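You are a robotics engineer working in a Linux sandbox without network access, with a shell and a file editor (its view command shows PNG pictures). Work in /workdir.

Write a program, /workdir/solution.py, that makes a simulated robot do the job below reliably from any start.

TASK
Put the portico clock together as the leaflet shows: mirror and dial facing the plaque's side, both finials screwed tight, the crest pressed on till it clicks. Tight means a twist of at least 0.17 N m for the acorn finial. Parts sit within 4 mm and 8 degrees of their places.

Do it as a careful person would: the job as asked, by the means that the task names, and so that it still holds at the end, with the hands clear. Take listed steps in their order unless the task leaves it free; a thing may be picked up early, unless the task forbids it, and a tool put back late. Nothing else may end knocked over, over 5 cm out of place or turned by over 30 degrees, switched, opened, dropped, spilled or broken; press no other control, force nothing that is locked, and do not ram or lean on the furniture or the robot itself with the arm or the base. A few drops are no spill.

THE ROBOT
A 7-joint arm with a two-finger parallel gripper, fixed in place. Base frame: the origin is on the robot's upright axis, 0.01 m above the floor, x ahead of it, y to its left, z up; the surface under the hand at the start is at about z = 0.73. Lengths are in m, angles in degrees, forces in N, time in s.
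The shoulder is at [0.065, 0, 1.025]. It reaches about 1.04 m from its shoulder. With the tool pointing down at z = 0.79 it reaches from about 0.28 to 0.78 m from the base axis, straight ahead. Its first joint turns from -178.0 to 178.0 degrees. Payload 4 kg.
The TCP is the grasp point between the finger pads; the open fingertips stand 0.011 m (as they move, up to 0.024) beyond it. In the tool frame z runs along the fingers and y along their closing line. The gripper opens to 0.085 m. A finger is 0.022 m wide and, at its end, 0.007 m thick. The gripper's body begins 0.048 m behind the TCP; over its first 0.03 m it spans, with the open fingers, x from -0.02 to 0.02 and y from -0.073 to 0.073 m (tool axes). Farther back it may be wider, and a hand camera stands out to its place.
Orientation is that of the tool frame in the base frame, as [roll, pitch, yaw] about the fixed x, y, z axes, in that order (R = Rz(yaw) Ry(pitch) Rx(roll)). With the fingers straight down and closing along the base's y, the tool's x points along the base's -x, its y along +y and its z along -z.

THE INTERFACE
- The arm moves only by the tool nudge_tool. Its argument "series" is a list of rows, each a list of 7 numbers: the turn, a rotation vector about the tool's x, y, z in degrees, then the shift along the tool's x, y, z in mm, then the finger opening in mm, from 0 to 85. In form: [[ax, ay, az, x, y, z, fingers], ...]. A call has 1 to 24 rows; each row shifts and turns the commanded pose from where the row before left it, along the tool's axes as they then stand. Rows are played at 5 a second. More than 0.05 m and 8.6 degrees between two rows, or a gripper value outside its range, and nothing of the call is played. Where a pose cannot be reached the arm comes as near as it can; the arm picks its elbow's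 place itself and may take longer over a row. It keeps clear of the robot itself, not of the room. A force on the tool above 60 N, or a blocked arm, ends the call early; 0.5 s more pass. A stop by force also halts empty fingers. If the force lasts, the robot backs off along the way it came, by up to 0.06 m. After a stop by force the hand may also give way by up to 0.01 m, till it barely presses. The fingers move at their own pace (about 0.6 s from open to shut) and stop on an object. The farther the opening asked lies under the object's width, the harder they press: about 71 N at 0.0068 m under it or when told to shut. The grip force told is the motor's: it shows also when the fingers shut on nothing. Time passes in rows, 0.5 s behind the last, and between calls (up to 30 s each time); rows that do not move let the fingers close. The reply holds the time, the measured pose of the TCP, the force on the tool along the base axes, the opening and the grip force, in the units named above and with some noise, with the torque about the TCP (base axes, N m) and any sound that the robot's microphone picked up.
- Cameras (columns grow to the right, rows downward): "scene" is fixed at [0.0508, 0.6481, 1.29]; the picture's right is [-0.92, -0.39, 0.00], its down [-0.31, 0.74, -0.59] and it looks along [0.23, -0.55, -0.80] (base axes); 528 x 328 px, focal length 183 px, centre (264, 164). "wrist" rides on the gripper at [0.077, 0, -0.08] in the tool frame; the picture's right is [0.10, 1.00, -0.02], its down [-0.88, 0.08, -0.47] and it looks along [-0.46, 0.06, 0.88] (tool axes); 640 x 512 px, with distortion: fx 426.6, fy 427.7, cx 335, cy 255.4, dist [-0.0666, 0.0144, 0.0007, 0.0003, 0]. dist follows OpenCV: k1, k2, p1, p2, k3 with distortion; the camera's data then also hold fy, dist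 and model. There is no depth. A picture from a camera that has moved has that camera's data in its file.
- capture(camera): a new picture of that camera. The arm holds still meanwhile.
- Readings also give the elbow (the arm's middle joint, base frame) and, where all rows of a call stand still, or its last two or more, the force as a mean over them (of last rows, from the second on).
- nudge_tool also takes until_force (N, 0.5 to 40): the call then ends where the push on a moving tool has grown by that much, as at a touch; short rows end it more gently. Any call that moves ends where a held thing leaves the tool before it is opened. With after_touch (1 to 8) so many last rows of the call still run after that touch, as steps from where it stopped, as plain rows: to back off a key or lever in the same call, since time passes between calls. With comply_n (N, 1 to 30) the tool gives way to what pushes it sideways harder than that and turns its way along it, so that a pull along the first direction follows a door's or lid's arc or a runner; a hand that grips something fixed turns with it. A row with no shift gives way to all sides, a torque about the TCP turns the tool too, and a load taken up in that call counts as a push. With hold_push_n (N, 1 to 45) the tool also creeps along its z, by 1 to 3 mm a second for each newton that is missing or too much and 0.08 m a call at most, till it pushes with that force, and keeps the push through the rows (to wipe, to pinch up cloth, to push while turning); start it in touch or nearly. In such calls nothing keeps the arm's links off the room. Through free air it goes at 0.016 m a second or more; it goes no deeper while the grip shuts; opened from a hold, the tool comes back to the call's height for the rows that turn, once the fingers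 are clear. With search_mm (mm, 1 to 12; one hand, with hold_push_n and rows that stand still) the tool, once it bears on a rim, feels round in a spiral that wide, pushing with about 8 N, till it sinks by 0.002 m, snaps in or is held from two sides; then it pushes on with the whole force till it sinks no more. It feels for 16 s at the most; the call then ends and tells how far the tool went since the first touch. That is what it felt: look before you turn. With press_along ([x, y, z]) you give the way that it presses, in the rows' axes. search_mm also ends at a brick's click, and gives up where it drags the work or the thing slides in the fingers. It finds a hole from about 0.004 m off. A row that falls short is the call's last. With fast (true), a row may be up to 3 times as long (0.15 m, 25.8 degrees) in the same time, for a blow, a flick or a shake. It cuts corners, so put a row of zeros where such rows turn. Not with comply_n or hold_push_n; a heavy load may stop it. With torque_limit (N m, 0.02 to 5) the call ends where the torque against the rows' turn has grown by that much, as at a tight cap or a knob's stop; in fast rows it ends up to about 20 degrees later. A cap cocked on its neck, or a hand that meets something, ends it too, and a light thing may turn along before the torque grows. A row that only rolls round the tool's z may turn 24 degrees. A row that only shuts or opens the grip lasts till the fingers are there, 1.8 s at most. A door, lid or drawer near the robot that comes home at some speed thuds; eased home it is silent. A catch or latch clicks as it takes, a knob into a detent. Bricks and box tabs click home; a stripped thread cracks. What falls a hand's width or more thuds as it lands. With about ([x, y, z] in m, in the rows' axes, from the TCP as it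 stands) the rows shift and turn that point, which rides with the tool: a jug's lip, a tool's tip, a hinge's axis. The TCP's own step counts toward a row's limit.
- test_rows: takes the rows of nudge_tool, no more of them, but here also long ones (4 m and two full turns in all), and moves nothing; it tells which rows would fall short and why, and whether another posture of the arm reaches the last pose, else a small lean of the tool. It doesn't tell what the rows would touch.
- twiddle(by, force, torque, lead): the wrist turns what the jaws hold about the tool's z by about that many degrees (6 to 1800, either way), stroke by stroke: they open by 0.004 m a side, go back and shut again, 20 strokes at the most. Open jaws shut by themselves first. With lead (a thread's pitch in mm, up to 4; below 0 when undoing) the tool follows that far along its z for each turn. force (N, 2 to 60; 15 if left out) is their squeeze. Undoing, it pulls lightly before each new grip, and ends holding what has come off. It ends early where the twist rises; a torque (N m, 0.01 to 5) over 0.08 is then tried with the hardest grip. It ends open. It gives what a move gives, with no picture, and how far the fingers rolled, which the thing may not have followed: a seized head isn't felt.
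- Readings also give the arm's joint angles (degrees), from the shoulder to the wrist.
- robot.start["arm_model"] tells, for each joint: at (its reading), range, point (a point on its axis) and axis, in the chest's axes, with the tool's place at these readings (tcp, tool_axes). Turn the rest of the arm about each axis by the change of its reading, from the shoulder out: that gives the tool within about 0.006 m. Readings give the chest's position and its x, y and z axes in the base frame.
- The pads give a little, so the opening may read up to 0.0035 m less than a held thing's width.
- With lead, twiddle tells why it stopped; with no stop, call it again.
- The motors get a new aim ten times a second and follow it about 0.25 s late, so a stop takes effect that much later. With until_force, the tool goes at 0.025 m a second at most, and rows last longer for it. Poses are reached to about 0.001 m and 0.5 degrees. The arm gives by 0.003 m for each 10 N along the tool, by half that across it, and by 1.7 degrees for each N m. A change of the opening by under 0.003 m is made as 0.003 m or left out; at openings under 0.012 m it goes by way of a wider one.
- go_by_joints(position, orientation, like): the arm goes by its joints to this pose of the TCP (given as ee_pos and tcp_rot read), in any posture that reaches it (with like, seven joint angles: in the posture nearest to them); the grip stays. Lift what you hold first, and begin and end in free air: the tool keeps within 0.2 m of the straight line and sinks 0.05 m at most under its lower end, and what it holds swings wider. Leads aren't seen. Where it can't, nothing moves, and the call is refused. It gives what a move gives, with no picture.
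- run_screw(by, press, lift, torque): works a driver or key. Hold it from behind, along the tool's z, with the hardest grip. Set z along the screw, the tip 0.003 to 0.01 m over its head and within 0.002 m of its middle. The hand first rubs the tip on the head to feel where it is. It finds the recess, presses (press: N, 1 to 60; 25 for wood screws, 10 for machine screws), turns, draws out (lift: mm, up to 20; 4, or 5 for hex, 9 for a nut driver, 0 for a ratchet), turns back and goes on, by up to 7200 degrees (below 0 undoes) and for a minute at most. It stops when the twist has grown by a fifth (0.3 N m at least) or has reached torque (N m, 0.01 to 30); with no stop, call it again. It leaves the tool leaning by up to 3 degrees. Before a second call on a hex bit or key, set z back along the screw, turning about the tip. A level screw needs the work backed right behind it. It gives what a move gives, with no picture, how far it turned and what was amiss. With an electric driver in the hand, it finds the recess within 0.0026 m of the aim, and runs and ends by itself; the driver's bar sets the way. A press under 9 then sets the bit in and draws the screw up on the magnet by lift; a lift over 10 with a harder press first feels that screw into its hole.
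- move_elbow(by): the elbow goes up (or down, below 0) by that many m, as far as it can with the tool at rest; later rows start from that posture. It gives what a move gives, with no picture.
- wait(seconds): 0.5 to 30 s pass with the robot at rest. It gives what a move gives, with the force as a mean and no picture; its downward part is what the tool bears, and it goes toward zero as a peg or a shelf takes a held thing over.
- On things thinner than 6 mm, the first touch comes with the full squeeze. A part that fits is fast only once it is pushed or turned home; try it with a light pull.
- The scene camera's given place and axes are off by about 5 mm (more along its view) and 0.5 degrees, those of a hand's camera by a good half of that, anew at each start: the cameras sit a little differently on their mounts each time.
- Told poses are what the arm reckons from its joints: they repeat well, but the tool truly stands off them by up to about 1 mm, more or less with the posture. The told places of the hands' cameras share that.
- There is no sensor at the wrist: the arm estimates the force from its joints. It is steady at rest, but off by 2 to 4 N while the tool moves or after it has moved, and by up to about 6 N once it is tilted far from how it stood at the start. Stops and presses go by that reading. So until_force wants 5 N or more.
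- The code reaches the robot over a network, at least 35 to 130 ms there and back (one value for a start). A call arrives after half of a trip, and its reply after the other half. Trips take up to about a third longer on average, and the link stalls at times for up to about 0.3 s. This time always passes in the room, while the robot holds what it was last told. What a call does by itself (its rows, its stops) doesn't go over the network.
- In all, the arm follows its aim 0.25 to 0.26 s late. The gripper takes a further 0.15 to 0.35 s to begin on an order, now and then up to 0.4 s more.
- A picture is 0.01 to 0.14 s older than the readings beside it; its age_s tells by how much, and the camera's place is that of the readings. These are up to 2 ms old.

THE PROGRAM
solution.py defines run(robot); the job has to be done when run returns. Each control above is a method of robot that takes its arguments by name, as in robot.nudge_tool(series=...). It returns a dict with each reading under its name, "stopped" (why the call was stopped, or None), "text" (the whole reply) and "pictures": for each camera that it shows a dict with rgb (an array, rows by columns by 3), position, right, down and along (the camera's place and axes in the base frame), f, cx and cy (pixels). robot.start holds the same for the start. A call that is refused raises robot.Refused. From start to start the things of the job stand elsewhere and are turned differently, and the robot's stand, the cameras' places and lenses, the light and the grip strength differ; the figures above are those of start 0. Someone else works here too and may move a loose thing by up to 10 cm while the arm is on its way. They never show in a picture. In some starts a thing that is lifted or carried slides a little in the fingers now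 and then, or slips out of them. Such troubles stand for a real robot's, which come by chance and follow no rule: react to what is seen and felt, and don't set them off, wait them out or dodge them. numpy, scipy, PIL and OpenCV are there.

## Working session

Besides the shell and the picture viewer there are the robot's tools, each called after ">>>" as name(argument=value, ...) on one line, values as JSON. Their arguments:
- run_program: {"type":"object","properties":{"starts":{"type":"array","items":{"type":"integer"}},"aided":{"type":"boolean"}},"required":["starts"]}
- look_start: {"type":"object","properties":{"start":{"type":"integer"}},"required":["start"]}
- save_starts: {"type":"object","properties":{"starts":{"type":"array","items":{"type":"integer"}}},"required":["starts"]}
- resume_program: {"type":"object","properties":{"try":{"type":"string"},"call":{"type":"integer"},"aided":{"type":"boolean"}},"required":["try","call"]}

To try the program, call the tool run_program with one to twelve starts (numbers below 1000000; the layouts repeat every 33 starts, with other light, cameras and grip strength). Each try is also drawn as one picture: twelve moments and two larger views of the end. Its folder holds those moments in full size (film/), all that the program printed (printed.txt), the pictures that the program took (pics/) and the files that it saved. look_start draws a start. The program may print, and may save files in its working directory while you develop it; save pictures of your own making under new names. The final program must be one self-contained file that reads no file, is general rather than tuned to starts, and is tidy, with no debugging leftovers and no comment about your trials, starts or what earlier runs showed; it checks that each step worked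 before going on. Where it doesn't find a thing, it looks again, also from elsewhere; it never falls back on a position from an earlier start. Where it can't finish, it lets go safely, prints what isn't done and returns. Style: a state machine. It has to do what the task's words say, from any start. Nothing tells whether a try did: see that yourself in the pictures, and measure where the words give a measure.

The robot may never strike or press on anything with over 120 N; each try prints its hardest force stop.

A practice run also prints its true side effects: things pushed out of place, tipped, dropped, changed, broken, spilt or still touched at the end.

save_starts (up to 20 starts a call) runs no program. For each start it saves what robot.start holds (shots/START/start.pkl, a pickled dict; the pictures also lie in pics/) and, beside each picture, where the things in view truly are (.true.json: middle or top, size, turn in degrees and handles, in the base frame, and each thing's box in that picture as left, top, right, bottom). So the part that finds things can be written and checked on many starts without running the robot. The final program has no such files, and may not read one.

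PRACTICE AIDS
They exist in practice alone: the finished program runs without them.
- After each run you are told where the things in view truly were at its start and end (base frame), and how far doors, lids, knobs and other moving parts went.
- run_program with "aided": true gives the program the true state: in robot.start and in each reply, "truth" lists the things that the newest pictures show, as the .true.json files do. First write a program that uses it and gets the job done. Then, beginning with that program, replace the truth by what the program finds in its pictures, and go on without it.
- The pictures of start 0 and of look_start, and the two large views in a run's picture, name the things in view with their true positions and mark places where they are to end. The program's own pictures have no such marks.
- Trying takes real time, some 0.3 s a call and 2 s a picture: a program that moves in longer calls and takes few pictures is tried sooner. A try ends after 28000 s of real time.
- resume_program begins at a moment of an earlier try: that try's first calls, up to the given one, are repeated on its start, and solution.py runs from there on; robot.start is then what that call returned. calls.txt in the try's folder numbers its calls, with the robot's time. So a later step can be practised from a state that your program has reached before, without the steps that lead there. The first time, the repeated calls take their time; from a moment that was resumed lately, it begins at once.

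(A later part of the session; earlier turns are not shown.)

```bash
cd /workdir; cat dev/m52_grasp.py; cat tools/st.py; cat tools/dr.py
```

```text
# ------------------------------------------------------------------------------------------------
# Choosing grasps
# ------------------------------------------------------------------------------------------------
@dataclass(frozen=True)
class Hold:
    """Two opposite patches of a part that the pads can press on (mm)."""

    width: float
    heights: tuple
    half_breadth: float = 2
    turns: tuple = None  # of the closing line about the part's axis; None for any
    aims: tuple = None  # (across, height) of good places for the pads; None for the middle
    cost: float = 0
    on_ledge: bool = False  # whether the fingertips have to stay above the patches' lower edge


ACROSS, ALONG = (0, 180), (90, 270)
HOLDS = {
    "plinth": [Hold(20.6, (31, 43.8), turns=tuple(range(15, 360, 30)), on_ledge=True)],
    "mirror": [Hold(6, (0, 108), 40, ACROSS, ((0, 94), (24, 94), (-24, 94))),
               Hold(80, (0, 108), 3, ALONG, ((0, 96), (0, 104), (0, 84)), cost=4)],
    "urn": [Hold(26.6, (32, 42))],
    "base": [Hold(35.5, (0, 9))],
    "column": [Hold(23.6, (0, 80), aims=((0, 66), (0, 72), (0, 48)))],
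    "capital": [Hold(33, (7.5, 16), 16, ACROSS + ALONG)],
    "bridge": [Hold(24.6, (13, 27), 16, ACROSS, on_ledge=True),
               Hold(32.8, (13, 27), 12, ALONG, cost=0.3, on_ledge=True),
               Hold(56, (0, 13), 40, ACROSS, cost=1)],
    "finial": [Hold(23.6, (0, 13)), Hold(23.6, (2.5, 13), on_ledge=True)],
    "drum": [Hold(35.5, (30, 90), 20, ACROSS, ((0, 72),)), Hold(18.4, (95, 107), cost=2, on_ledge=True),
             Hold(75.5, (52, 62), 17, ALONG, cost=3)],
    "crest": [Hold(22.8, (22, 32))],
}
TIP_CLEARANCE = 1.5 * MM
LIFT = 30 * MM
HOVER = 14 * MM


@dataclass(eq=False)
class Grasp:
    """The tool's pose in a part's frame, and the part's width there."""

    pose: np.ndarray
    width: float


def pad_place(thing, hold, aim, lean, floors):
    """The tool's pose on a hold that closes along y, backed off the floors, and its cost."""
    R = rot(EY, 180 + lean)
    reach = finger_reach(hold.width * thing.scale * MM)
    tip = np.array([aim[0], 0, aim[1]]) * thing.scale * MM + 10 * MM * R[:, 2]
    for up, level in floors * 2:
        tip = tip + up * max(0, level + TIP_CLEARANCE - tip @ up + 11 * MM * abs(R[:, 0] @ up))
    x, z = np.meshgrid(np.arange(-hold.half_breadth, hold.half_breadth + 1), np.arange(*hold.heights) + 0.5)
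    patch = (np.c_[x.ravel(), 0 * x.ravel(), z.ravel()] * thing.scale * MM - tip) @ R
    covered = patch[(abs(patch[:, 0]) < 10.5 * MM) & (patch[:, 2] < -0.5 * MM) & (patch[:, 2] > -36 * MM)]
    if len(covered) < 14:
        return None, math.inf
    return pose(R, tip - reach * R[:, 2]), hold.cost + 25 / len(covered) + abs(aim[0]) / 30


@functools.lru_cache(64)
def grasp_families(thing, up_after, max_tilt):
    """Grasps, with their cost, in groups that differ only by a turn about the part's axis."""
    up_now, up_after = thing.pose[2, :3], np.array(up_after)
    families = []
    for hold in HOLDS[thing.kind]:
        turns = hold.turns or range(0, 360, 15)
        leaning = [up for up in (up_now, up_after) if abs(up[2]) < 0.95]
        if hold.turns is None and leaning:
            turns = [bearing(leaning[0]), bearing(leaning[0]) + 180]
        groups = [turns] if thing.kind in ROUND and not leaning else [[turn] for turn in turns]
        for group in groups:
            spin = rot(UP, group[0])
            floors = [(unit(up @ spin * [1, 0, 1]), (thing.shape.hull @ up).min() * thing.scale)
                      for up in (up_now, up_after)]
            if max(abs(up @ spin[:, 1]) for up in (up_now, up_after)) > 0.5:
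                continue
            if hold.on_ledge:
                floors.append((UP, hold.heights[0] * thing.scale * MM))
            for aim, lean in itertools.product(hold.aims or [(0, np.mean(hold.heights))], range(-180, 180, 5)):
                T, cost = pad_place(thing, hold, aim, lean, floors)
                if T is None:
                    continue
                tilts = [angle_between(-spin @ T[:3, 2], up) for up in (up_now, up_after)]
                if tilts[0] < 80 and tilts[1] < max_tilt:
                    grasps = tuple(Grasp(pose(rot(UP, turn)) @ T, hold.width * thing.scale * MM) for turn in group)
                    families.append((cost + sum(tilts) / 90 + (np.array(tilts) ** 2).sum() / 60 ** 2, grasps))
    return sorted(families, key=lambda family: family[0])


@dataclass(eq=False)
class Visit:
    """How the open hand comes to a pose at a part, or leaves it."""

    pose: np.ndarray
    standoff: np.ndarray
    posture: np.ndarray
    opening: float
    cost: float


@dataclass(eq=False)
class Transfer:
    """A way to take a thing and bring it to a target pose."""

    thing: Thing
    grasp: Grasp
    pick: Visit
    place: Visit
    cost: float
    step: Step = None  # the step of the leaflet that it does, if any
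    depth: float = 0  # how far the part may have to go down a rod or into a socket

    @property
    def target(self):
        return self.place.pose @ inv(self.grasp.pose)

    def undone(self):
        """The transfer that takes the thing back to where it came from."""
        grasp = Grasp(inv(self.thing.pose) @ self.pick.pose, self.grasp.width)
        return replace(self, grasp=grasp, place=self.pick, step=None, depth=LIFT - HOVER)


class GraspPlanner:
    def __init__(self, router):
        self.router, self.kinematics, self.strain = router, router.kinematics, router.kinematics.strain
        self.shunned = []  # tool poses that turned out hard to get to

    def visit(self, T, width, lift, obstacles, budget):
        """The best way to be at T, coming or going open and moving up by `lift` shut; or None."""
        postures = [q for q in self.kinematics.postures(T) if self.strain(q) < budget]
        tips, body = obstacles.hand_height(T, width)
        if not postures or tips < 0.5 * MM or body < 4 * MM:
            return None
        q = min(postures, key=self.strain)
        effort = self.strain(q) + 1.5 * sum(np.less(gap(T, other), (30 * MM, 20)).all() for other in self.shunned)

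        def way_out(shift):
            way = self.router.line(T, shifted(T, shift), q)
            return way if way and min(self.router.arm_room(way[end], obstacles) for end in (0, -1)) > 10 * MM else None

        def crowding(poses, opening, limit):
            worst = 0
            for station in poses:
                tips, body = obstacles.hand_room(station, opening)
                room = min(tips, body - 1.5 * MM)
                worst = max(worst, math.inf if room < 0.8 * MM else 5 * MM / min(room, 12 * MM) - 5 / 12)
                if worst >= limit:
                    return math.inf
            return worst

        if not way_out(lift * UP):
            return None
        budget -= effort
        carried = crowding([shifted(T, h * UP) for h in np.arange(0, lift, 12 * MM)], width, budget)
        best = None
        for spare, away in itertools.product((7, 4, 2.5), (-T[:3, 2], UP)) if carried < budget else ():
            opening = min(width + 2 * spare * MM, WIDE)
            snug = 8 * MM / max(opening - width, 0.1 * MM) - 4 / 7
            way = way_out(50 * MM * away) if snug + carried < budget else None
            if way:
                cost = snug + max(carried, crowding([station for station, _ in way], opening, budget - snug))
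                if cost < budget:
                    best, budget = Visit(T, *way[-1], opening, cost + effort), cost - 0.05
        return best

    def best_visit(self, options, lift, obstacles, budget):
        """The cheapest of the visits to (tool pose, grasp) options."""
        best = None, None
        for T, grasp in sorted(options, key=lambda o: min(map(self.strain, self.kinematics.postures(o[0])), default=9)):
            visit = self.visit(T, grasp.width, lift, obstacles, budget)
            if visit:
                best, budget = (visit, grasp), visit.cost - 0.05
        return best

    @functools.lru_cache(2000)
    def pick(self, thing, grasps, obstacles, limit):
        return self.best_visit([(thing.pose @ g.pose, g) for g in grasps], LIFT, obstacles.around(*thing.middle[:2]), limit)

    def place(self, grasp, targets, obstacles, drop, limit):
        return self.best_visit([(T @ grasp.pose, grasp) for T in targets], drop, obstacles.around(*targets[0][:2, 3]), limit)[0]

    def transfer(self, thing, targets, obstacles, drop, limit, max_tilt=92):
        """The cheapest transfer to one of the targets, which differ by turns about the vertical."""
        best, budget = None, math.inf
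        for cost, grasps in grasp_families(thing, tuple(targets[0][2, :3].round(4)), max_tilt):
            if cost >= budget:
                break
            pick, grasp = self.pick(thing, grasps, obstacles, limit)
            place = pick and self.place(grasp, targets, obstacles, drop, min(limit, budget - cost - pick.cost))
            if place:
                best = Transfer(thing, grasp, pick, place, cost + pick.cost + place.cost)
                budget = best.cost - 0.15
        return best

    def push(self, thing, shift, obstacles, budget):
        """The cheapest way to shift a thing with the nearly shut fingertips, or None."""
        crowded, best = obstacles.plus(thing.cloud), None
        ahead, aside, _ = ((thing.cloud - thing.middle) @ rot(UP, bearing(shift))).T
        behind = thing.middle + (ahead[abs(aside) < 16 * MM].min() - 18 * MM) * unit(shift)
        for (lean, toward), roll in itertools.product(
                [(0, 0), *itertools.product((20, 40), range(0, 360, 45))], range(0, 360, 90)):
            R = hand_axes(bearing(shift), lean, roll, toward)
            T = pose(R, behind - finger_reach(0) * R[:, 2])
            T = shifted(T, (thing.bottom + 3 * MM - obstacles.table - obstacles.hand_height(T, 0)[0]) * UP)
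            roomy = all(min(obstacles.hand_room(shifted(T, by), 8 * MM)) > MM for by in np.linspace(0, shift, 8))
            visit = roomy and self.visit(T, 0, 0, crowded, budget - lean / 40)
            if visit and self.router.line(T, shifted(T, shift), visit.posture):
                budget = visit.cost + lean / 40
                best = Transfer(thing, Grasp(inv(thing.pose) @ T, 0), visit, replace(visit, pose=shifted(T, shift)), budget)
        return best


from off import *
import time
def state(run,n=None):
    fs=sorted(glob.glob(f'/workdir/runs/{run}/st_*.pk'))
    m,s=pickle.load(open(fs[-1] if n is None else f'/workdir/runs/{run}/st_{int(n):04d}.pk','rb'))
    k=m.arm.kinematics
    if not hasattr(k,'offsets'): k.offsets=np.zeros(7);m.scene.camera.kinematics=k;m.arm.flaw=np.eye(4)
    return m
def views(run,m,a,b):
    return load(run,(a,b),m.scene.camera)[1]
def true_things(V,kind): return {tuple(t['centre']):t for v in V for t in v.truth or [] if SH.get(t['name'])==kind}
from st import *
import sol
run,n,a,b,kind=sys.argv[1],*map(int,sys.argv[2:5]),sys.argv[5]
m=state(run,n);sc=m.scene;V=views(run,m,a,b)
ts=list(true_things(V,kind).values());print(ts)
th=[t for t in sc.things if t.kind==kind]
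t=ts[-1];g=Thing(kind,pose(rot(UP,t['yaw']),(*t['centre'][:2],t['foot_top_z'][0])),sc.clock.scale)
known=[x for x in sc.everything if x.kind!=kind];F=Finder(sc.palette,V)
for h in [g]+th:
    r,mer=F.refine(h,known);print(round(h.tilt),round(r.tilt),round(mer,2),round(F.likeness(r,known),2),(r.middle-g.middle)/MM,(r.bottom-sc.table)/MM)
bv=best_views(g,V,known,3)
ims=[crop(v,[g],400,draw=False) for v in bv];ims2=[crop(v,th[:1] or [g],400,centre=g.middle) for v in bv]
cv2.imwrite('../view/a.png',np.vstack([np.hstack(ims),np.hstack(ims2)]))
sol.TRACE.clear();sc.find([kind],V,known,around(g.middle,.17))
for x,mer,_,_ in sol.TRACE: print('  ',x.kind,(x.middle-g.middle)/MM,round(bearing(x.pose[:3,0])),round(x.tilt),round(mer,2))
```

```bash
cd /workdir; sed -n 884,904p runs/031_start165/log.txt | cut -c1-200 | grep -v "^  #"; sed -n 945,966p runs/031_start165/log.txt | cut -c1-200| grep -v "^  #"; cat tools/pics.py; cd tools; python3 pics.py 031_start165 497 499 503 505 509 
```

```text
   truth finial [0.5, -1.2, -2.2] tilt 0.0 0 yaw -27.6 158.0 
== CHOOSE @497 cpu233 rss322
PLAN drum ('drum', True, 0, 36, [0.0, 0.0, 0.0, 0.0, 0.0])
== CHOOSE @512 cpu247 rss322
PLAN drum None
== SURVEY @512 cpu247 rss322
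missing [] holders 3
== CHOOSE @551 cpu278 rss399
PLAN drum ('drum', True, 0, 36, [0.0, 0.0, 0.0, 0.0, 0.0])
== CHOOSE @567 cpu291 rss399
PLAN drum None
== SURVEY @567 cpu291 rss399
"""pics.py RUN call call ... : montage of the captures at those calls"""
from off import *
r=sys.argv[1];d=f'/workdir/runs/{r}'
calls=[int(m[1]) for l in open(d+'/log.txt') if (m:=re.match(r'  #(\d+) capture',l))]
fs=sorted(glob.glob(d+'/pics/*_wrist.png'),key=lambda f:int(os.path.basename(f).split('_')[0]))[-len(calls):]
sel=[min(range(len(calls)),key=lambda i:abs(calls[i]-int(a)-.1)) for a in sys.argv[2:]]
mont([fs[i] for i in sel],'/workdir/view/a.png',min(len(sel),3),.6 if len(sel)>2 else .9,[calls[i] for i in sel])
```

View /workdir/view/a.png

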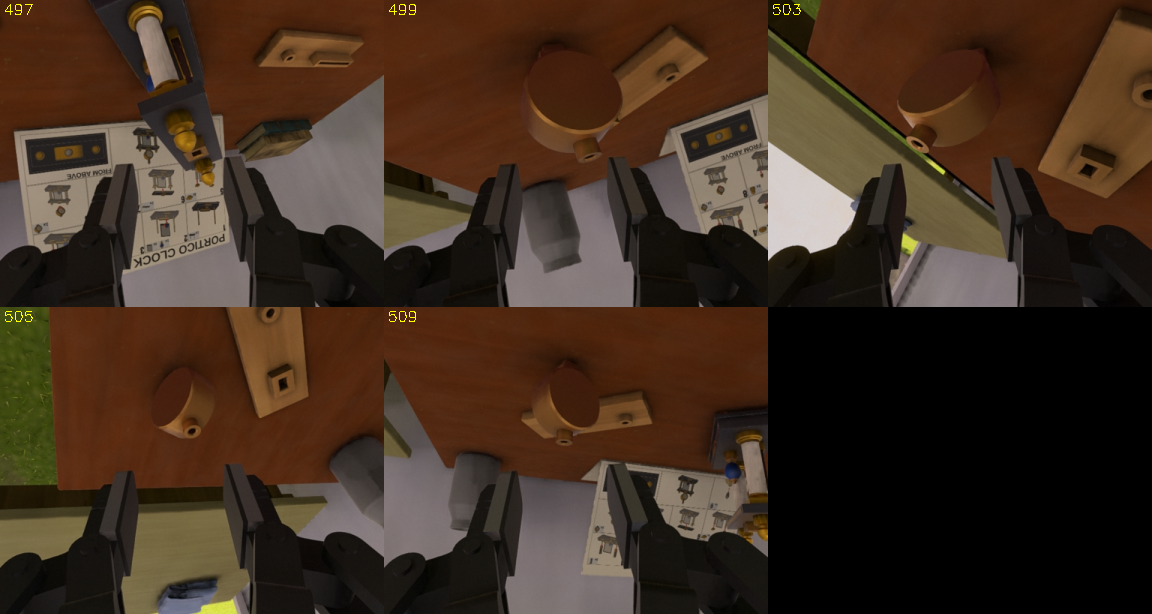

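```bash
cd /workdir; cat dev/m70_machine.py
```

```text
# ------------------------------------------------------------------------------------------------
# The state machine
# ------------------------------------------------------------------------------------------------
SQUEEZE = 12 * MM
THREAD_LEAD, STROKE = 1.25, 160  # mm for each turn of a finial, and degrees for each stroke of the wrist
SEATING_TORQUE = 0.07
STEADYING_PUSH = 20  # keeps the clock from turning along with a finial
TIGHT, TIGHTENING = 0.25, 0.32  # N m: the least twist to accept, and the twist to go for
PRESS_FORCES = (25, 35, 45)
MAX_SURVEYS, MAX_ROUNDS, MAX_TROUBLES, MAX_RUNS = 4, 30, 12, 6  # for one step of the leaflet


class State(enum.Enum):
    SURVEY = enum.auto()
    CHOOSE = enum.auto()
    PICK = enum.auto()
    SLIDE = enum.auto()
    SHOVE = enum.auto()
    FIND_CLOCK = enum.auto()
    LIFT = enum.auto()
    CARRY = enum.auto()
    SET_DOWN = enum.auto()
    INSERT = enum.auto()
    SCREW = enum.auto()
    TIGHTEN = enum.auto()
    PRESS = enum.auto()
    RELEASE = enum.auto()
    CHECK = enum.auto()
    RECOVER = enum.auto()
    LET_GO = enum.auto()
    FINISH = enum.auto()
    DONE = enum.auto()


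FASTENINGS = {"finial": State.SCREW, "crest": State.PRESS}


class Assembly:
    """Each state has a method of its name, which returns the next state or raises Trouble."""

    def __init__(self, robot):
        self.todo = [step for group in LEAFLET for step in group]
        self.arm = Arm(robot)
        self.scene = Scene(self.arm, [step.kind for step in self.todo])
        self.errands = Errands(self.scene)
        self.transfer = None  # the one under way
        self.seat = None  # its target, relative to the clock
        self.bottomed = self.engaged = self.fastened = False  # what was felt at that seat
        self.located = []  # the parts seen from close by since the hand last touched anything
        self.surveys = self.rounds = self.troubles = self.retries = self.runs = 0

    def advance(self, state):
        try:
            return getattr(self, state.name.lower())()
        except Trouble as trouble:
            print(f"{state.name}: {trouble}")
            log("TROUBLE", state.name, trouble)  #DEV
            self.troubles += 1
            if isinstance(trouble, Obstruction) and state in (State.PICK, State.SHOVE, State.CARRY):
                self.errands.planner.shunned.append((self.transfer.place if self.scene.load else self.transfer.pick).pose)
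            return State.RECOVER if self.troubles <= MAX_TROUBLES else State.FINISH

    @property
    def step(self):
        return self.transfer.step

    def goal(self, height):
        """The tool's pose that has the held part at a height over its target."""
        target = self.scene.clock.pose @ self.seat if self.step else self.transfer.target
        return shifted(target @ inv(self.scene.load.held.pose), height * UP)

    @property
    def height(self):
        return (self.arm.pose - self.goal(0))[2, 3]

    @property
    def aside(self):
        return norm(((self.arm.pose - self.goal(0)) @ self.scene.load.held.pose)[:2, 3])

    def steer(self, height, step, force):
        """Go to a height over the target, unless a touch comes first."""
        return self.arm.follow([self.arm.corrected(self.goal(height))], step=step, until_force=force)

    def sink(self, height, step, force):
        """Go straight down to a height over the target, unless a touch comes first."""
        return self.height < height or self.arm.follow(
            [shifted(self.arm.aim, (height - self.height) * UP)], step=step, until_force=force)

    def lower(self):
        """Go down a little past the target, unless a touch comes first."""
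        return self.sink(4 * MM, 5 * MM if self.transfer.depth > 30 * MM else 2 * MM, 10) and self.sink(-10 * MM, MM, 6)

    def withdraw(self, visit):
        self.arm.set_fingers(visit.opening)
        self.arm.follow([shifted(self.arm.aim, (visit.standoff - visit.pose)[:3, 3])], step=15 * MM)

    def survey(self):
        self.surveys += 1
        self.located = []
        if self.surveys > MAX_SURVEYS:
            return State.FINISH
        self.scene.survey()
        self.scene.search_nooks(self.todo[0].kind)
        log("missing", self.scene.missing, "holders", len(self.scene.things) - len(self.scene.parts))  #DEV
        return State.CHOOSE

    def choose(self):
        """Plan the next transfer; plan it again after a close look at the part that it takes."""
        scene = self.scene
        self.rounds += 1
        if not self.todo or self.rounds > MAX_ROUNDS:
            return State.FINISH
        steps = [step for step in self.todo if step.kind == self.todo[0].kind]
        self.transfer = self.errands.next_transfer(steps)
        tr = self.transfer  #DEV
        log("PLAN", steps[0].kind, tr and (tr.thing.kind, bool(self.step), round(tr.thing.tilt), round(tr.grasp.width / MM), np.round([tr.cost, angle_between(tr.pick.pose[:3, 2], -UP), angle_between(tr.place.pose[:3, 2], -UP), tr.pick.cost, tr.place.cost], 1).tolist()))  #DEV
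        if self.transfer and self.transfer.thing in (scene.clock, *self.located):
            return State.PICK
        wanted = [self.transfer.thing] if self.transfer else [
            part for part in scene.parts if part.kind == steps[0].kind and part not in self.located]
        if not wanted:
            self.transfer = self.errands.shove(steps[0].kind)
            return State.SHOVE if self.transfer else State.SURVEY
        self.located.append(scene.locate(wanted[0], 2 + min(self.troubles, 2)))
        compare(self.located[-1])  #DEV
        return State.CHOOSE

    def pick(self):
        scene, arm, transfer = self.scene, self.arm, self.transfer
        visit, grasp, others = transfer.pick, transfer.grasp, scene.others(transfer.thing)
        self.located, self.retries, self.runs = [], 0, 0
        self.bottomed = self.engaged = self.fastened = False
        self.seat = inv(scene.clock.pose) @ transfer.target
        arm.opening = visit.opening
        scene.travel(visit.standoff, visit.posture)
        thing, support = refit(transfer.thing, scene.snap(), others, 2 * MM, 0.05)
        log("standoff", ((thing.middle - transfer.thing.middle) / MM).round(1), round(support, 2))  #DEV
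        if support < 0.3 or norm(thing.middle - transfer.thing.middle) > 3 * MM:
            raise Trouble(f"the {thing.kind} isn't where it was seen")
        goal = thing.pose @ grasp.pose
        if arm.follow([blend(goal, visit.standoff, 0.15)], step=5 * MM, until_force=10):
            if not arm.follow([arm.corrected(goal)], step=2 * MM, until_force=8):
                arm.follow([goal], step=2 * MM, until_force=8)
        if gap(arm.pose, goal)[0] > 3 * MM:
            self.withdraw(visit)
            raise Obstruction(f"the fingers met something on their way to the {thing.kind}")
        arm.set_fingers(grasp.width - SQUEEZE)
        load = Load(thing, grasp, scene.snap(), others)
        log("grip", round(grasp.width / MM, 1), round(arm.width / MM, 1), arm.reply["grasp_force"], show(inv(goal) @ arm.pose), round(load.support, 2))  #DEV
        compare(load.held.moved(arm.pose))  #DEV
        if not arm.holding or abs(arm.width - grasp.width + MM) > 3.5 * MM or load.support < 0.3:
            self.withdraw(visit)
            raise Trouble(f"the fingers didn't close on the {thing.kind} as planned")
        if transfer.thing is scene.clock:
            return State.SLIDE
        scene.remove(transfer.thing)
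        scene.load = load
        if self.step and self.step.kind in FASTENINGS and self.aside < 3 * MM and self.height > -5 * MM:
            return FASTENINGS[self.step.kind]
        return State.LIFT

    def slide(self):
        arm, scene, start = self.arm, self.scene, self.arm.pose
        scene.clock_lost = True
        try:
            arm.move([self.transfer.target @ inv(scene.clock.pose) @ arm.aim], step=5 * MM, until_force=25)
        finally:
            moved = arm.pose @ inv(start) @ scene.clock.pose
            scene.clock = scene.clock.at(pose(rot(UP, bearing(moved[:3, 0])), (*moved[:2, 3], scene.table)))
            self.withdraw(self.transfer.place)
        return State.FIND_CLOCK

    def shove(self):
        arm, scene, transfer = self.arm, self.scene, self.transfer
        self.located, arm.opening = [], transfer.pick.opening
        scene.travel(transfer.pick.standoff, transfer.pick.posture)
        pushed = arm.follow([transfer.pick.pose, transfer.place.pose], step=4 * MM, until_force=10)
        self.withdraw(transfer.pick)
        scene.clock_lost = transfer.thing is scene.clock
        if not pushed:
            raise Obstruction(f"the fingers met something while they pushed the {transfer.thing.kind}")
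        if scene.clock_lost:
            scene.clock = scene.clock.at(transfer.target)
            return State.FIND_CLOCK
        scene.remove(transfer.thing)
        scene.things.insert(0, transfer.thing.at(transfer.target))
        return State.CHOOSE

    def find_clock(self):
        self.scene.find_clock(self.scene.look(self.scene.clock, 3, WIDE_LOOK))
        compare(self.scene.clock)  #DEV
        return State.CARRY if self.scene.load else State.CHOOSE

    def lift(self):
        """Raise the part till it is off any rod and out of any socket."""
        obstacles, part = self.scene.obstacles(), self.scene.load.held.moved(self.arm.pose)
        rise = next((rise for rise in np.arange(0 if self.retries else LIFT, 0.17, 10 * MM)
                     if obstacles.load_room(part.cloud + (rise - 5 * MM) * UP) > 3 * MM), LIFT)
        self.arm.move([shifted(self.arm.aim, rise * UP)], step=5 * MM, until_force=20)
        return State.FIND_CLOCK if self.step and self.retries == 2 else State.CARRY

    def carry(self):
        """Bring the part over its target, and see there how it sits in the fingers and where the clock is."""
        scene, hover = self.scene, self.goal(self.transfer.depth + HOVER)
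        scene.travel(hover, scene.router.continued(hover, self.transfer.place.posture))
        view = scene.snap()
        compare(scene.load.held.moved(self.arm.pose))  #DEV
        if not self.arm.holding:
            raise Trouble("the part is no longer in the fingers")
        if not self.step:
            return State.SET_DOWN
        if scene.load.support < 0.25:
            raise Trouble("the part has moved in the fingers")
        if not scene.track_clock([view]) and self.retries < 2:
            raise Trouble("the clock isn't where it stood")
        compare(scene.clock)  #DEV
        distance, angle = gap(self.goal(0), self.transfer.place.pose)
        if distance > 4 * MM or angle > 3:
            self.transfer = self.errands.adjusted(self.transfer, self.goal(0), inv(scene.load.held.pose))
        return State.INSERT

    def set_down(self):
        if self.steer(5 * MM, 2 * MM, 8):
            self.sink(-6 * MM, MM, 5)
        elif self.height > 10 * MM:
            self.arm.push_down(8, search_mm=4)
        log("seated at", round(self.height / MM, 1))  #DEV
        return State.RELEASE

    def insert(self):
        """Lower the part onto its rod or into its socket, feeling for the hole where it meets a rim."""
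        kind, depth = self.step.kind, self.transfer.depth
        entered = all(self.steer(depth + height * MM, step * MM, force)
                      for height, step, force in ((8, 2, 8), (4, 2, 8), (-6, 1, 6)))
        log("entered" if entered else "BLOCKED at", round((self.height - depth) / MM, 1), "aside", round(self.aside / MM, 1))  #DEV
        if kind == "finial" and not entered and self.height < depth + 3 * MM:
            return State.SCREW
        if self.height > depth - 3 * MM:
            self.arm.push_down(8, search_mm=4)
            log("found at", show(inv(self.goal(depth)) @ self.arm.pose))  #DEV
        if kind == "finial" or self.aside > 7.5 * MM or self.height > depth + 3 * MM:
            raise Trouble(f"the {kind} didn't find its rod or socket")
        free = self.lower()
        for feeling in ({}, {"search_mm": 2}) * 2:
            caught = self.height
            if caught > 2.5 * MM and kind not in FASTENINGS:
                log("STUCK at", round(self.height / MM, 1))  #DEV
                self.arm.push_down(12, rows=8, **feeling)
                free = 2.5 * MM < self.height < caught - 5 * MM and self.lower()
        log("seated at", round(self.height / MM, 1))  #DEV
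        if free or self.height > depth - 3 * MM or (self.height > 20 * MM and self.retries < 2):
            raise Trouble(f"the {kind} didn't come to its seat")
        return FASTENINGS.get(kind, State.RELEASE)

    def screw(self):
        """Run the finial down its thread till it meets the bridge."""
        arm, load, fresh = self.arm, self.scene.load, not self.engaged
        finial, self.engaged = load.held.moved(arm.pose), True
        if fresh and angle_between(arm.pose[:3, 2], -UP) < 4:
            arm.run_down(120, SEATING_TORQUE, THREAD_LEAD)
        while self.height > -5 * MM and self.runs < MAX_RUNS:
            self.runs += 1
            self.wind_back(finial)
            seated = arm.run_down(900, SEATING_TORQUE, THREAD_LEAD)
            log("screwed to", round(self.height / MM, 1), seated)  #DEV
            if seated:
                return State.TIGHTEN
            finial = load.held.moved(arm.pose)
        return State.RELEASE

    def wind_back(self, finial):
        """Set the open hand square on the finial's axis, with the wrist's strokes about its mid-range."""
        arm, transfer = self.arm, self.transfer
        rise = (inv(transfer.thing.pose) @ transfer.pick.pose)[2, 3]
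        square = pose(turning(arm.pose[:3, 2], -UP) @ arm.pose[:3, :3], finial.pose[:3, 3] + rise * UP)
        arm.set_fingers(transfer.pick.opening)
        arm.move([square @ pose(rot(UP, share * (arm.joints[6] - STROKE / 2))) for share in (0, 0.5, 1)])
        self.scene.load.held = finial.moved(inv(square))

    def tighten(self):
        """Turn the seated finial on by small steps till the wrist feels the twist."""
        arm, twists, twist = self.arm, [], 0
        start = shifted(arm.aim, (1.5 * MM - self.height) * UP)
        arm.move([start @ pose(rot(UP, turn)) for turn in (-8, 0)])
        idle = [arm.moment]
        arm.set_fingers(self.transfer.grasp.width - SQUEEZE)
        idle.append(arm.moment)
        if not arm.holding:
            raise Trouble("the fingers didn't close on the finial")
        push = min(STEADYING_PUSH, max(arm.grip_force / 3, 5))
        arm.push_down(push, rows=4)
        idle.append(arm.moment)
        yaws(self)  #DEV
        while twist < TIGHTENING and len(twists) < 15 and self.height > -2.5 * MM:
            arm.move([arm.aim @ pose(rot(UP, turn)) for turn in (1.5, 3, 4.5)], hold_push_n=push)
            twists.append(arm.moment - np.mean(idle))
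            twist = sum(sorted(twists)[-3:]) / 3
            yaws(self)  #DEV
        self.fastened = twist >= TIGHT
        log("twists", np.round(idle, 2), np.round(twists, 2), self.fastened)  #DEV
        arm.push_down(2, rows=4)
        return State.RELEASE if self.fastened else State.SCREW

    def press(self):
        arm, self.engaged = self.arm, True
        for force in PRESS_FORCES:
            if not arm.clicked:
                arm.push_down(force, rows=15)
                log("pressed to", round(self.height / MM, 1), arm.clicked)  #DEV
        if not arm.clicked:
            self.sink(self.height - 4 * MM, MM / 2, 10)
        self.fastened = arm.clicked
        arm.push_down(2, rows=12)
        log("eased to", round(self.height / MM, 1), arm.clicked)  #DEV
        return State.RELEASE

    def release(self):
        scene = self.scene
        self.bottomed = abs(self.height) < 2.5 * MM and self.aside < 3 * MM
        scene.things.insert(0, scene.load.held.moved(self.goal(0)))
        scene.load = None
        self.withdraw(self.transfer.place)
        return State.CHECK if self.step else State.CHOOSE

    def check(self):
        """Count the step as done only if the part is seen in its seat."""
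        scene, kind = self.scene, self.step.kind
        part = scene.things[0]
        if not (self.bottomed and scene.glimpse(part, self.seat)):
            part = scene.inspect(part, self.seat)
            self.located.append(part)
            if part is None or not sits(part, scene.clock.pose @ self.seat):
                raise Trouble(f"the {kind} doesn't sit in its place")
        if kind in FASTENINGS and not self.fastened:
            self.located.append(part)
            raise Trouble(f"the {kind} isn't fast yet")
        compare(part.at(scene.clock.pose @ self.seat))  #DEV
        scene.things.remove(part)
        scene.clock = scene.clock.with_part(kind, self.seat)
        self.todo.remove(self.step)
        self.surveys = self.rounds = self.troubles = 0
        return State.CHOOSE

    def recover(self):
        """Go on after a trouble: try again, then put the part back, and at last let go of it."""
        scene, arm = self.scene, self.arm
        if not scene.load:
            scene.back_away()
            if scene.clock is None or self.troubles % 5 == 0:
                return State.SURVEY
            return State.FIND_CLOCK if scene.clock_lost else State.CHOOSE
        arm.set_fingers(arm.opening)
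        self.retries += 1
        if self.engaged or (not arm.holding and self.step and self.aside < 6 * MM):
            return State.RELEASE
        if not arm.holding or self.retries > 6:
            return State.LET_GO
        if self.retries == 4:
            self.transfer = self.transfer.undone()
        return State.LIFT

    def let_go(self):
        """Leave the part where it is or has fallen, and look for it."""
        scene = self.scene
        part = scene.load.held.moved(self.arm.pose)
        self.empty_hand()
        scene.missing.append(part.kind)
        scene.after_fall(part)
        return State.CHOOSE

    def empty_hand(self):
        arm = self.arm
        if arm.holding:
            arm.follow([shifted(arm.aim, (self.scene.table - arm.aim[2, 3]) * UP)], step=4 * MM, until_force=7)
            arm.set_fingers(arm.width + 10 * MM)
        self.scene.load = None
        self.scene.back_away()

    def finish(self):
        with contextlib.suppress(Trouble):
            self.empty_hand()
            self.scene.back_away()
        if self.todo:
            print("Not done:", ", ".join(step.kind for step in self.todo))
        else:
            print("The clock is put together.")
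        return State.DONE


def run(robot):
    assembly, state = Assembly(robot), State.SURVEY
    while state is not State.DONE:
        state = assembly.advance(state)
```

```bash
cd /workdir; cat dev/m60_scene.py
```

```text
# ------------------------------------------------------------------------------------------------
# What the robot believes to be on the table
# ------------------------------------------------------------------------------------------------
TABLE_ABOUT = 0.74
SURVEY_HEIGHT = 0.35
CLOSE_LOOK, WIDE_LOOK = 0.19, 0.36
# The shares of their edges that pictures have to bear out.
CLOCK_SUPPORT, PART_SUPPORT = 0.36, 0.4
# Arcs about the shoulder: radius, first and last bearing, and the tool's outward lean and roll.
SURVEY_ARCS = ((0.46, 80, -8, 0, -90), (0.58, 8, 100, 5, 90), (0.76, 95, 0, 32, 150))


def around(point, radius):
    return point + radius * np.array([heading(angle) for angle in range(0, 360, 30)])


def hand_axes(direction, lean, roll, toward=0):
    """The tool pointing down, leaned `toward` degrees aside of the outward direction, and rolled."""
    return rot(heading(direction + toward - 90), lean) @ rot(UP, direction) @ rot(EY, 180) @ rot(UP, roll)


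def sits(part, place):
    """Whether a part is in its place, with something to spare."""
    off = inv(place) @ part.pose
    turn = 0 if part.kind in ROUND else bearing(off[:3, 0])
    turn = (turn + 45) % 90 - 45 if part.kind == "capital" else turn
    return norm(off[:3, 3]) < 3 * MM and math.hypot(angle_between(off[:3, 2], UP), turn) < 6.5


class Scene:
    def __init__(self, arm, kinds):
        self.arm, self.kinematics, self.router = arm, arm.kinematics, Router(arm)
        self.camera = Camera(arm.robot.start["pictures"]["wrist"], arm.pose, arm.kinematics)
        self.table = TABLE_ABOUT
        self.palette = self.surroundings = self.clock = self.load = None
        self.things, self.missing, self.clock_lost = [], list(kinds), False
        self.shifts = itertools.count(0, 0.4)

    @property
    def everything(self):
        return [self.clock] + self.things

    @property
    def parts(self):
        return [thing for thing in self.things if thing.kind not in HOLDERS]

    def others(self, *left_out):
        return [thing for thing in self.everything if thing not in left_out]

    def obstacles(self, *left_out):
        if self.clock is None:
            return Obstacles(9 * UP[None], self.table + 0.2)
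        clouds = [thing.cloud for thing in self.others(*left_out)]
        return Obstacles(np.concatenate([self.surroundings.clutter(self.everything), *clouds]), self.table)

    def remove(self, thing):
        """Forget a loose part. The table is bare where it stood, but the bridge may have hidden its rest."""
        self.things.remove(thing)
        if thing.kind != "bridge":
            self.surroundings.bare |= self.surroundings.under(self.surroundings.on_table([thing])) & self.surroundings.extent

    @property
    def burden(self):
        return self.load.held.cloud if self.load else None

    def travel(self, goal, posture=None):
        obstacles = self.obstacles()
        legs = self.router.plan(goal, obstacles, self.burden, posture)
        if legs is None:
            raise Obstruction("no clear way leads there")
        self.router.drive(legs, obstacles, self.burden)

    def back_away(self):
        """Take the empty hand a little way back or up, whichever has more room."""
        arm, obstacles = self.arm, self.obstacles()
        inward = -heading(bearing(arm.aim[:3, 3] - self.kinematics.shoulder))
        ways = [self.router.line(arm.aim, shifted(arm.aim, 50 * MM * away), arm.joints, slack=6)
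                for away in (UP, -arm.aim[:3, 2], unit(UP + inward))]
        way = max(filter(None, ways), key=lambda way: sum(self.router.room(s, obstacles, None) for s in way), default=None)
        if way and arm.aim[2, 3] < self.table + 0.4:
            arm.follow([way[-1][0]], step=5 * MM, until_force=15)

    def snap(self):
        picture = self.arm.robot.capture(camera="wrist")["pictures"]["wrist"]
        view = View(picture, self.camera, self.arm.joints, self.arm.width)
        if self.load:
            self.load.follow_slip(view, self.everything)
            view.held = [self.load.held.moved(view.tool)]
        return view

    def look(self, thing, count, distance):
        """Take pictures of a thing from different sides."""
        obstacles, views = self.obstacles(), []
        spot = apply(self.camera.mount, distance * unit([0, -0.17, 1]))
        direction = bearing(thing.middle - self.kinematics.shoulder)
        options = []
        for (lean, toward), roll in itertools.product(
                [(0, 0), *itertools.product((20, 40), (0, 50, -50, 100, -100)), (60, 0)], range(-150, 151, 30)):
            R = hand_axes(direction, lean, roll, toward)
            T = pose(R, thing.middle - R @ spot)
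            eye, corners = apply(T, self.camera.mount[:3, 3]), thing.placed(thing.shape.hull)
            for q in [q for q in self.kinematics.postures(T) if abs(q[4]) < 80 and 15 < q[5] < 100]:
                hidden = np.mean(np.any([np.zeros(len(corners), bool)] + [
                    other.hides(corners, eye) for other in self.others(thing)], axis=0))
                face_on = abs(unit(eye - thing.middle) @ thing.pose[:3, 1]) * (thing.kind in ("mirror", "drum"))
                options.append((self.kinematics.strain(q) + 4 * hidden - 4 * face_on, T, q, eye))

        def cost(option):
            base, _, q, eye = option
            repeats = sum(max(0, 55 - angle_between(eye - thing.middle, view.eye - thing.middle)) for view in views)
            return base + repeats / 12 + abs(q - self.arm.joints).max() / 120

        while len(views) < count and options:
            options.sort(key=cost)
            _, T, q, _ = options.pop(0)
            roomy = self.router.room((T, q), obstacles, self.burden) > GOOD_MARGIN
            legs = roomy and self.router.plan(T, obstacles, self.burden, q)
            if legs and self.come_near(legs, obstacles):
                views.append(self.snap())
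        return views

    def come_near(self, legs, obstacles):
        """Go along the legs as far as the arm reaches; tell whether that is near their end."""
        try:
            self.router.drive(legs, obstacles, self.burden)
        except Obstruction:
            if self.arm.stop:
                raise
        return np.less(gap(self.arm.pose, legs[-1][-1][0]), (30 * MM, 12)).all()

    def find(self, kinds, views, known, region, hints=()):
        low, high = region.min(0) - 0.05, region.max(0) + 0.05
        top = max([self.table + 0.2] + [hint.cloud[:, 2].max() + 0.025 for hint in hints])
        volume = Volume(self.palette, views, (*low[:2], self.table - 0.025), np.r_[high[:2], top], known)
        scale = self.clock.scale if self.clock else 1.0
        return Finder(self.palette, views, hints).find(kinds, scale, volume, self.table, region, known)

    def overview(self):
        """Pictures of the whole table, from other standpoints each time."""
        views, shift = [], next(self.shifts) % 1
        for radius, first, last, lean, roll in SURVEY_ARCS:
            for direction in np.linspace(first, last, 6) + 18 * (shift - round(shift)):
                place = self.kinematics.shoulder * [1, 1, 0] + (radius - 0.04 * shift) * heading(direction)
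                self.travel(pose(hand_axes(direction, lean, roll), place + (TABLE_ABOUT + SURVEY_HEIGHT) * UP))
                views.append(self.snap())
        return views

    def measure_plinth(self, views):
        """Find the plinth; close views of it settle the camera's mount, the table's height and the scale."""
        self.camera.calibrate(views)
        self.palette = Palette(views)
        self.surroundings = Surroundings(self.palette, views, self.table)
        found = self.find(["plinth"], views, [], self.surroundings.top)
        if not found:
            raise Trouble("the plinth isn't to be seen")
        self.clock = found[0]
        self.surroundings.carve(views, found)
        close = self.look(self.clock, 5, 0.3)
        self.camera.calibrate(views + close)
        self.clock, _ = fit(self.clock, close + best_views(self.clock, views, [], 4), [],
                            [5 * MM] * 3 + [0, 0, 0.05, 0.02])
        self.table = self.clock.pose[2, 3]
        return close

    def survey(self):
        """Look over the whole table for the clock and the loose parts, and map what is in the way."""
        views = self.overview()
        if self.clock is None:
            views += self.measure_plinth(views)
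        else:
            self.find_clock(views)
        self.surroundings = Surroundings(self.palette, views, self.table)
        hints, self.missing, self.things = self.things, self.missing + [part.kind for part in self.parts], []
        self.discover(views, self.surroundings.top, hints, HOLDERS)
        if self.missing:  # parts beside others stand out once those are known
            self.discover(views, self.surroundings.top, hints)
        self.surroundings.carve(views, self.everything)

    def search_nooks(self, kind):
        """Look round the large things for a missing part that they may hide."""
        for thing in self.everything:
            if kind in self.missing and thing.radius > 0.05:
                self.discover(self.look(thing, 3, WIDE_LOOK), around(thing.middle, 0.7 * WIDE_LOOK), ())

    def discover(self, views, region, hints, holders=()):
        """Add the missing parts that the pictures show in a region, and return them."""
        found = self.find([*self.missing, *holders], views, self.everything, region, hints) if views else []
        self.things[:0] = found
        for thing in found:
            if thing.kind in self.missing:
                self.missing.remove(thing.kind)
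        return found

    def track_clock(self, views, guesses=()):
        """Follow the clock's small shifts; tell whether the pictures bear it out, or show too little to tell."""
        others = self.things
        points = [point for outline in outlines(self.clock, views, others, 3) for point in outline.points]
        if len(points) < 100:
            log("clock hidden")  #DEV
            return True
        clock, support = max((fit(guess, best_views(guess, views, others, 5) or views, others,
                                  [2 * MM, 2 * MM, 0, 0, 0, 0.03, 0], 12) for guess in (self.clock, *guesses)),
                             key=lambda fitted: fitted[1])
        if len(views) == 1:  # the flatter the line of sight, the less it tells of the distance
            middle = np.mean(points, axis=0)
            sight = unit(clock.placed(middle) - views[0].eye)
            level, shift = sight * [1, 1, 0], clock.placed(middle) - self.clock.placed(middle)
            if norm(np.cross(shift, sight)) < 3 * MM:
                clock = clock.moved(pose(None, -shift @ level * level / (1 + 1.5 * sight[2] ** 2)))
        log("clock", np.round(support, 2), show(inv(self.clock.pose) @ clock.pose))  #DEV
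        if support > CLOCK_SUPPORT:
            self.clock = clock
        return support > CLOCK_SUPPORT

    def find_clock(self, views):
        """Find the clock, also if it has been shifted or turned a good deal."""
        guesses = [varied(self.clock, [0, 0, 0, 0, 0, turn, 0]) for turn in (-0.2, -0.1, 0.1, 0.2)]
        for found in self.find(["plinth"], views, [], around(self.clock.middle, 0.25), [self.clock]) if views else ():
            turn = bearing(found.pose[:3, 0]) + 180 * (gap(found.pose, self.clock.pose)[1] > 90)
            guesses.append(self.clock.at(pose(rot(UP, turn), (*found.pose[:2, 3], self.table))))
        self.clock_lost = not self.track_clock(views, guesses)
        if self.clock_lost:
            raise Trouble("the clock isn't to be seen where it stood")

    def shows(self, thing, view, others):
        """Whether a picture has the thing's colours in its place, or shows too little of that place to tell."""
        points = thing.placed(thing.shape.hull)
        seen = in_sight(points, view, others) & (norm(points - view.eye) < 0.45)
        seen[seen] = ~view.finger_mask[tuple(view.project(points[seen]).round().astype(int).T[::-1])]
        return seen.mean() < 0.8 or self.palette.likeness(thing, [view], others)[0] > 0.12

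    def renew(self, thing, distances, count=2):
        """Look for a loose part near its old place, from each of the distances till it is found.

        Returns what was found and the last pictures."""
        hints = [thing, varied(thing, [0, 0, 0, 0, 0, math.pi, 0])]
        views = self.look(thing, count, distances[0])
        self.remove(thing)
        self.missing.append(thing.kind)
        found = self.discover(views, around(thing.middle, distances[0] * 0.7), hints)
        for distance in distances[1:]:
            if not any(new.kind == thing.kind for new in found):
                views = self.look(thing, 3, distance)
                found += self.discover(views, around(thing.middle, distance * 0.7), hints)
        return found, views

    def locate(self, thing, count):
        """Look at a loose part, and for any neighbour that is gone; return it if it lay about as expected."""
        found, views = self.renew(thing, (CLOSE_LOOK + thing.radius, WIDE_LOOK), count)
        self.review(views, found)
        return next((new for new in found if new.kind == thing.kind and norm(new.middle - thing.middle) < 0.04), None)

    def review(self, views, certain):
        """Look for the parts that the pictures should show and don't."""
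        if views:
            self.surroundings.see(views)
        for part in self.parts:
            best = best_views(part, views, self.others(part), 2)
            if part not in certain and best and not any(self.shows(part, view, self.others(part)) for view in best):
                log("GONE", part.kind)  #DEV
                self.renew(part, (WIDE_LOOK,))

    def after_fall(self, part):
        """Look for a missing part around where it came down, and for what it may have hit."""
        part = part.rested(part.up, self.table)
        views = self.look(part, 3, WIDE_LOOK)
        if views:
            self.track_clock(views)
            self.review(views, self.discover(views, around(part.middle, 0.7 * WIDE_LOOK), [part]))

    def glimpse(self, part, seat):
        """Whether a picture from where the hand stands shows a part in its seat on the clock."""
        view = self.snap()
        if not self.track_clock([view]):
            return False
        place = self.clock.pose @ seat
        seen, support = fit(part.at(place), [view], self.others(part), [MM, MM, 0, 0, 0, 0.1, 0], 12)
        log("glimpse", show(inv(place) @ seen.pose), round(support, 2))  #DEV
        return support > PART_SUPPORT and sits(seen, place)

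    def inspect(self, part, seat):
        """Look from several sides at a part that should be in its seat; return it if it is in or over it."""
        views = self.look(part, 3, CLOSE_LOOK + part.radius)
        if not self.track_clock(views):
            self.find_clock(self.look(self.clock, 3, WIDE_LOOK))
        place = self.clock.pose @ seat
        guesses = [part.at(place @ pose(rot(UP, turn), rise * MM * UP))
                   for rise in (0, 5, 10, 15) for turn in ((0, 30, 60) if part.kind == "capital" else (0,))]
        seen, support = max((fit(guess, views, self.others(part), [3 * MM] * 3 + [0.1] * 3 + [0]) for guess in guesses),
                            key=lambda fitted: fitted[1])
        sighted, _ = fit(self.clock, views, self.things, [MM] * 3 + [0] * 4, 4)
        if len(views) > 1 and gap(sighted.pose, self.clock.pose)[0] < 3 * MM:  # an error that both share cancels out
            seen = seen.moved(self.clock.pose @ inv(sighted.pose))
        log("sighted", show(inv(self.clock.pose) @ sighted.pose))  #DEV
        log("inspect", show(inv(place) @ seen.pose), round(support, 2))  #DEV
        self.things.remove(part)
        if support > PART_SUPPORT:
            self.things.insert(0, seen)
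            return seen
        self.missing.append(part.kind)
        self.after_fall(part)
        return None
```

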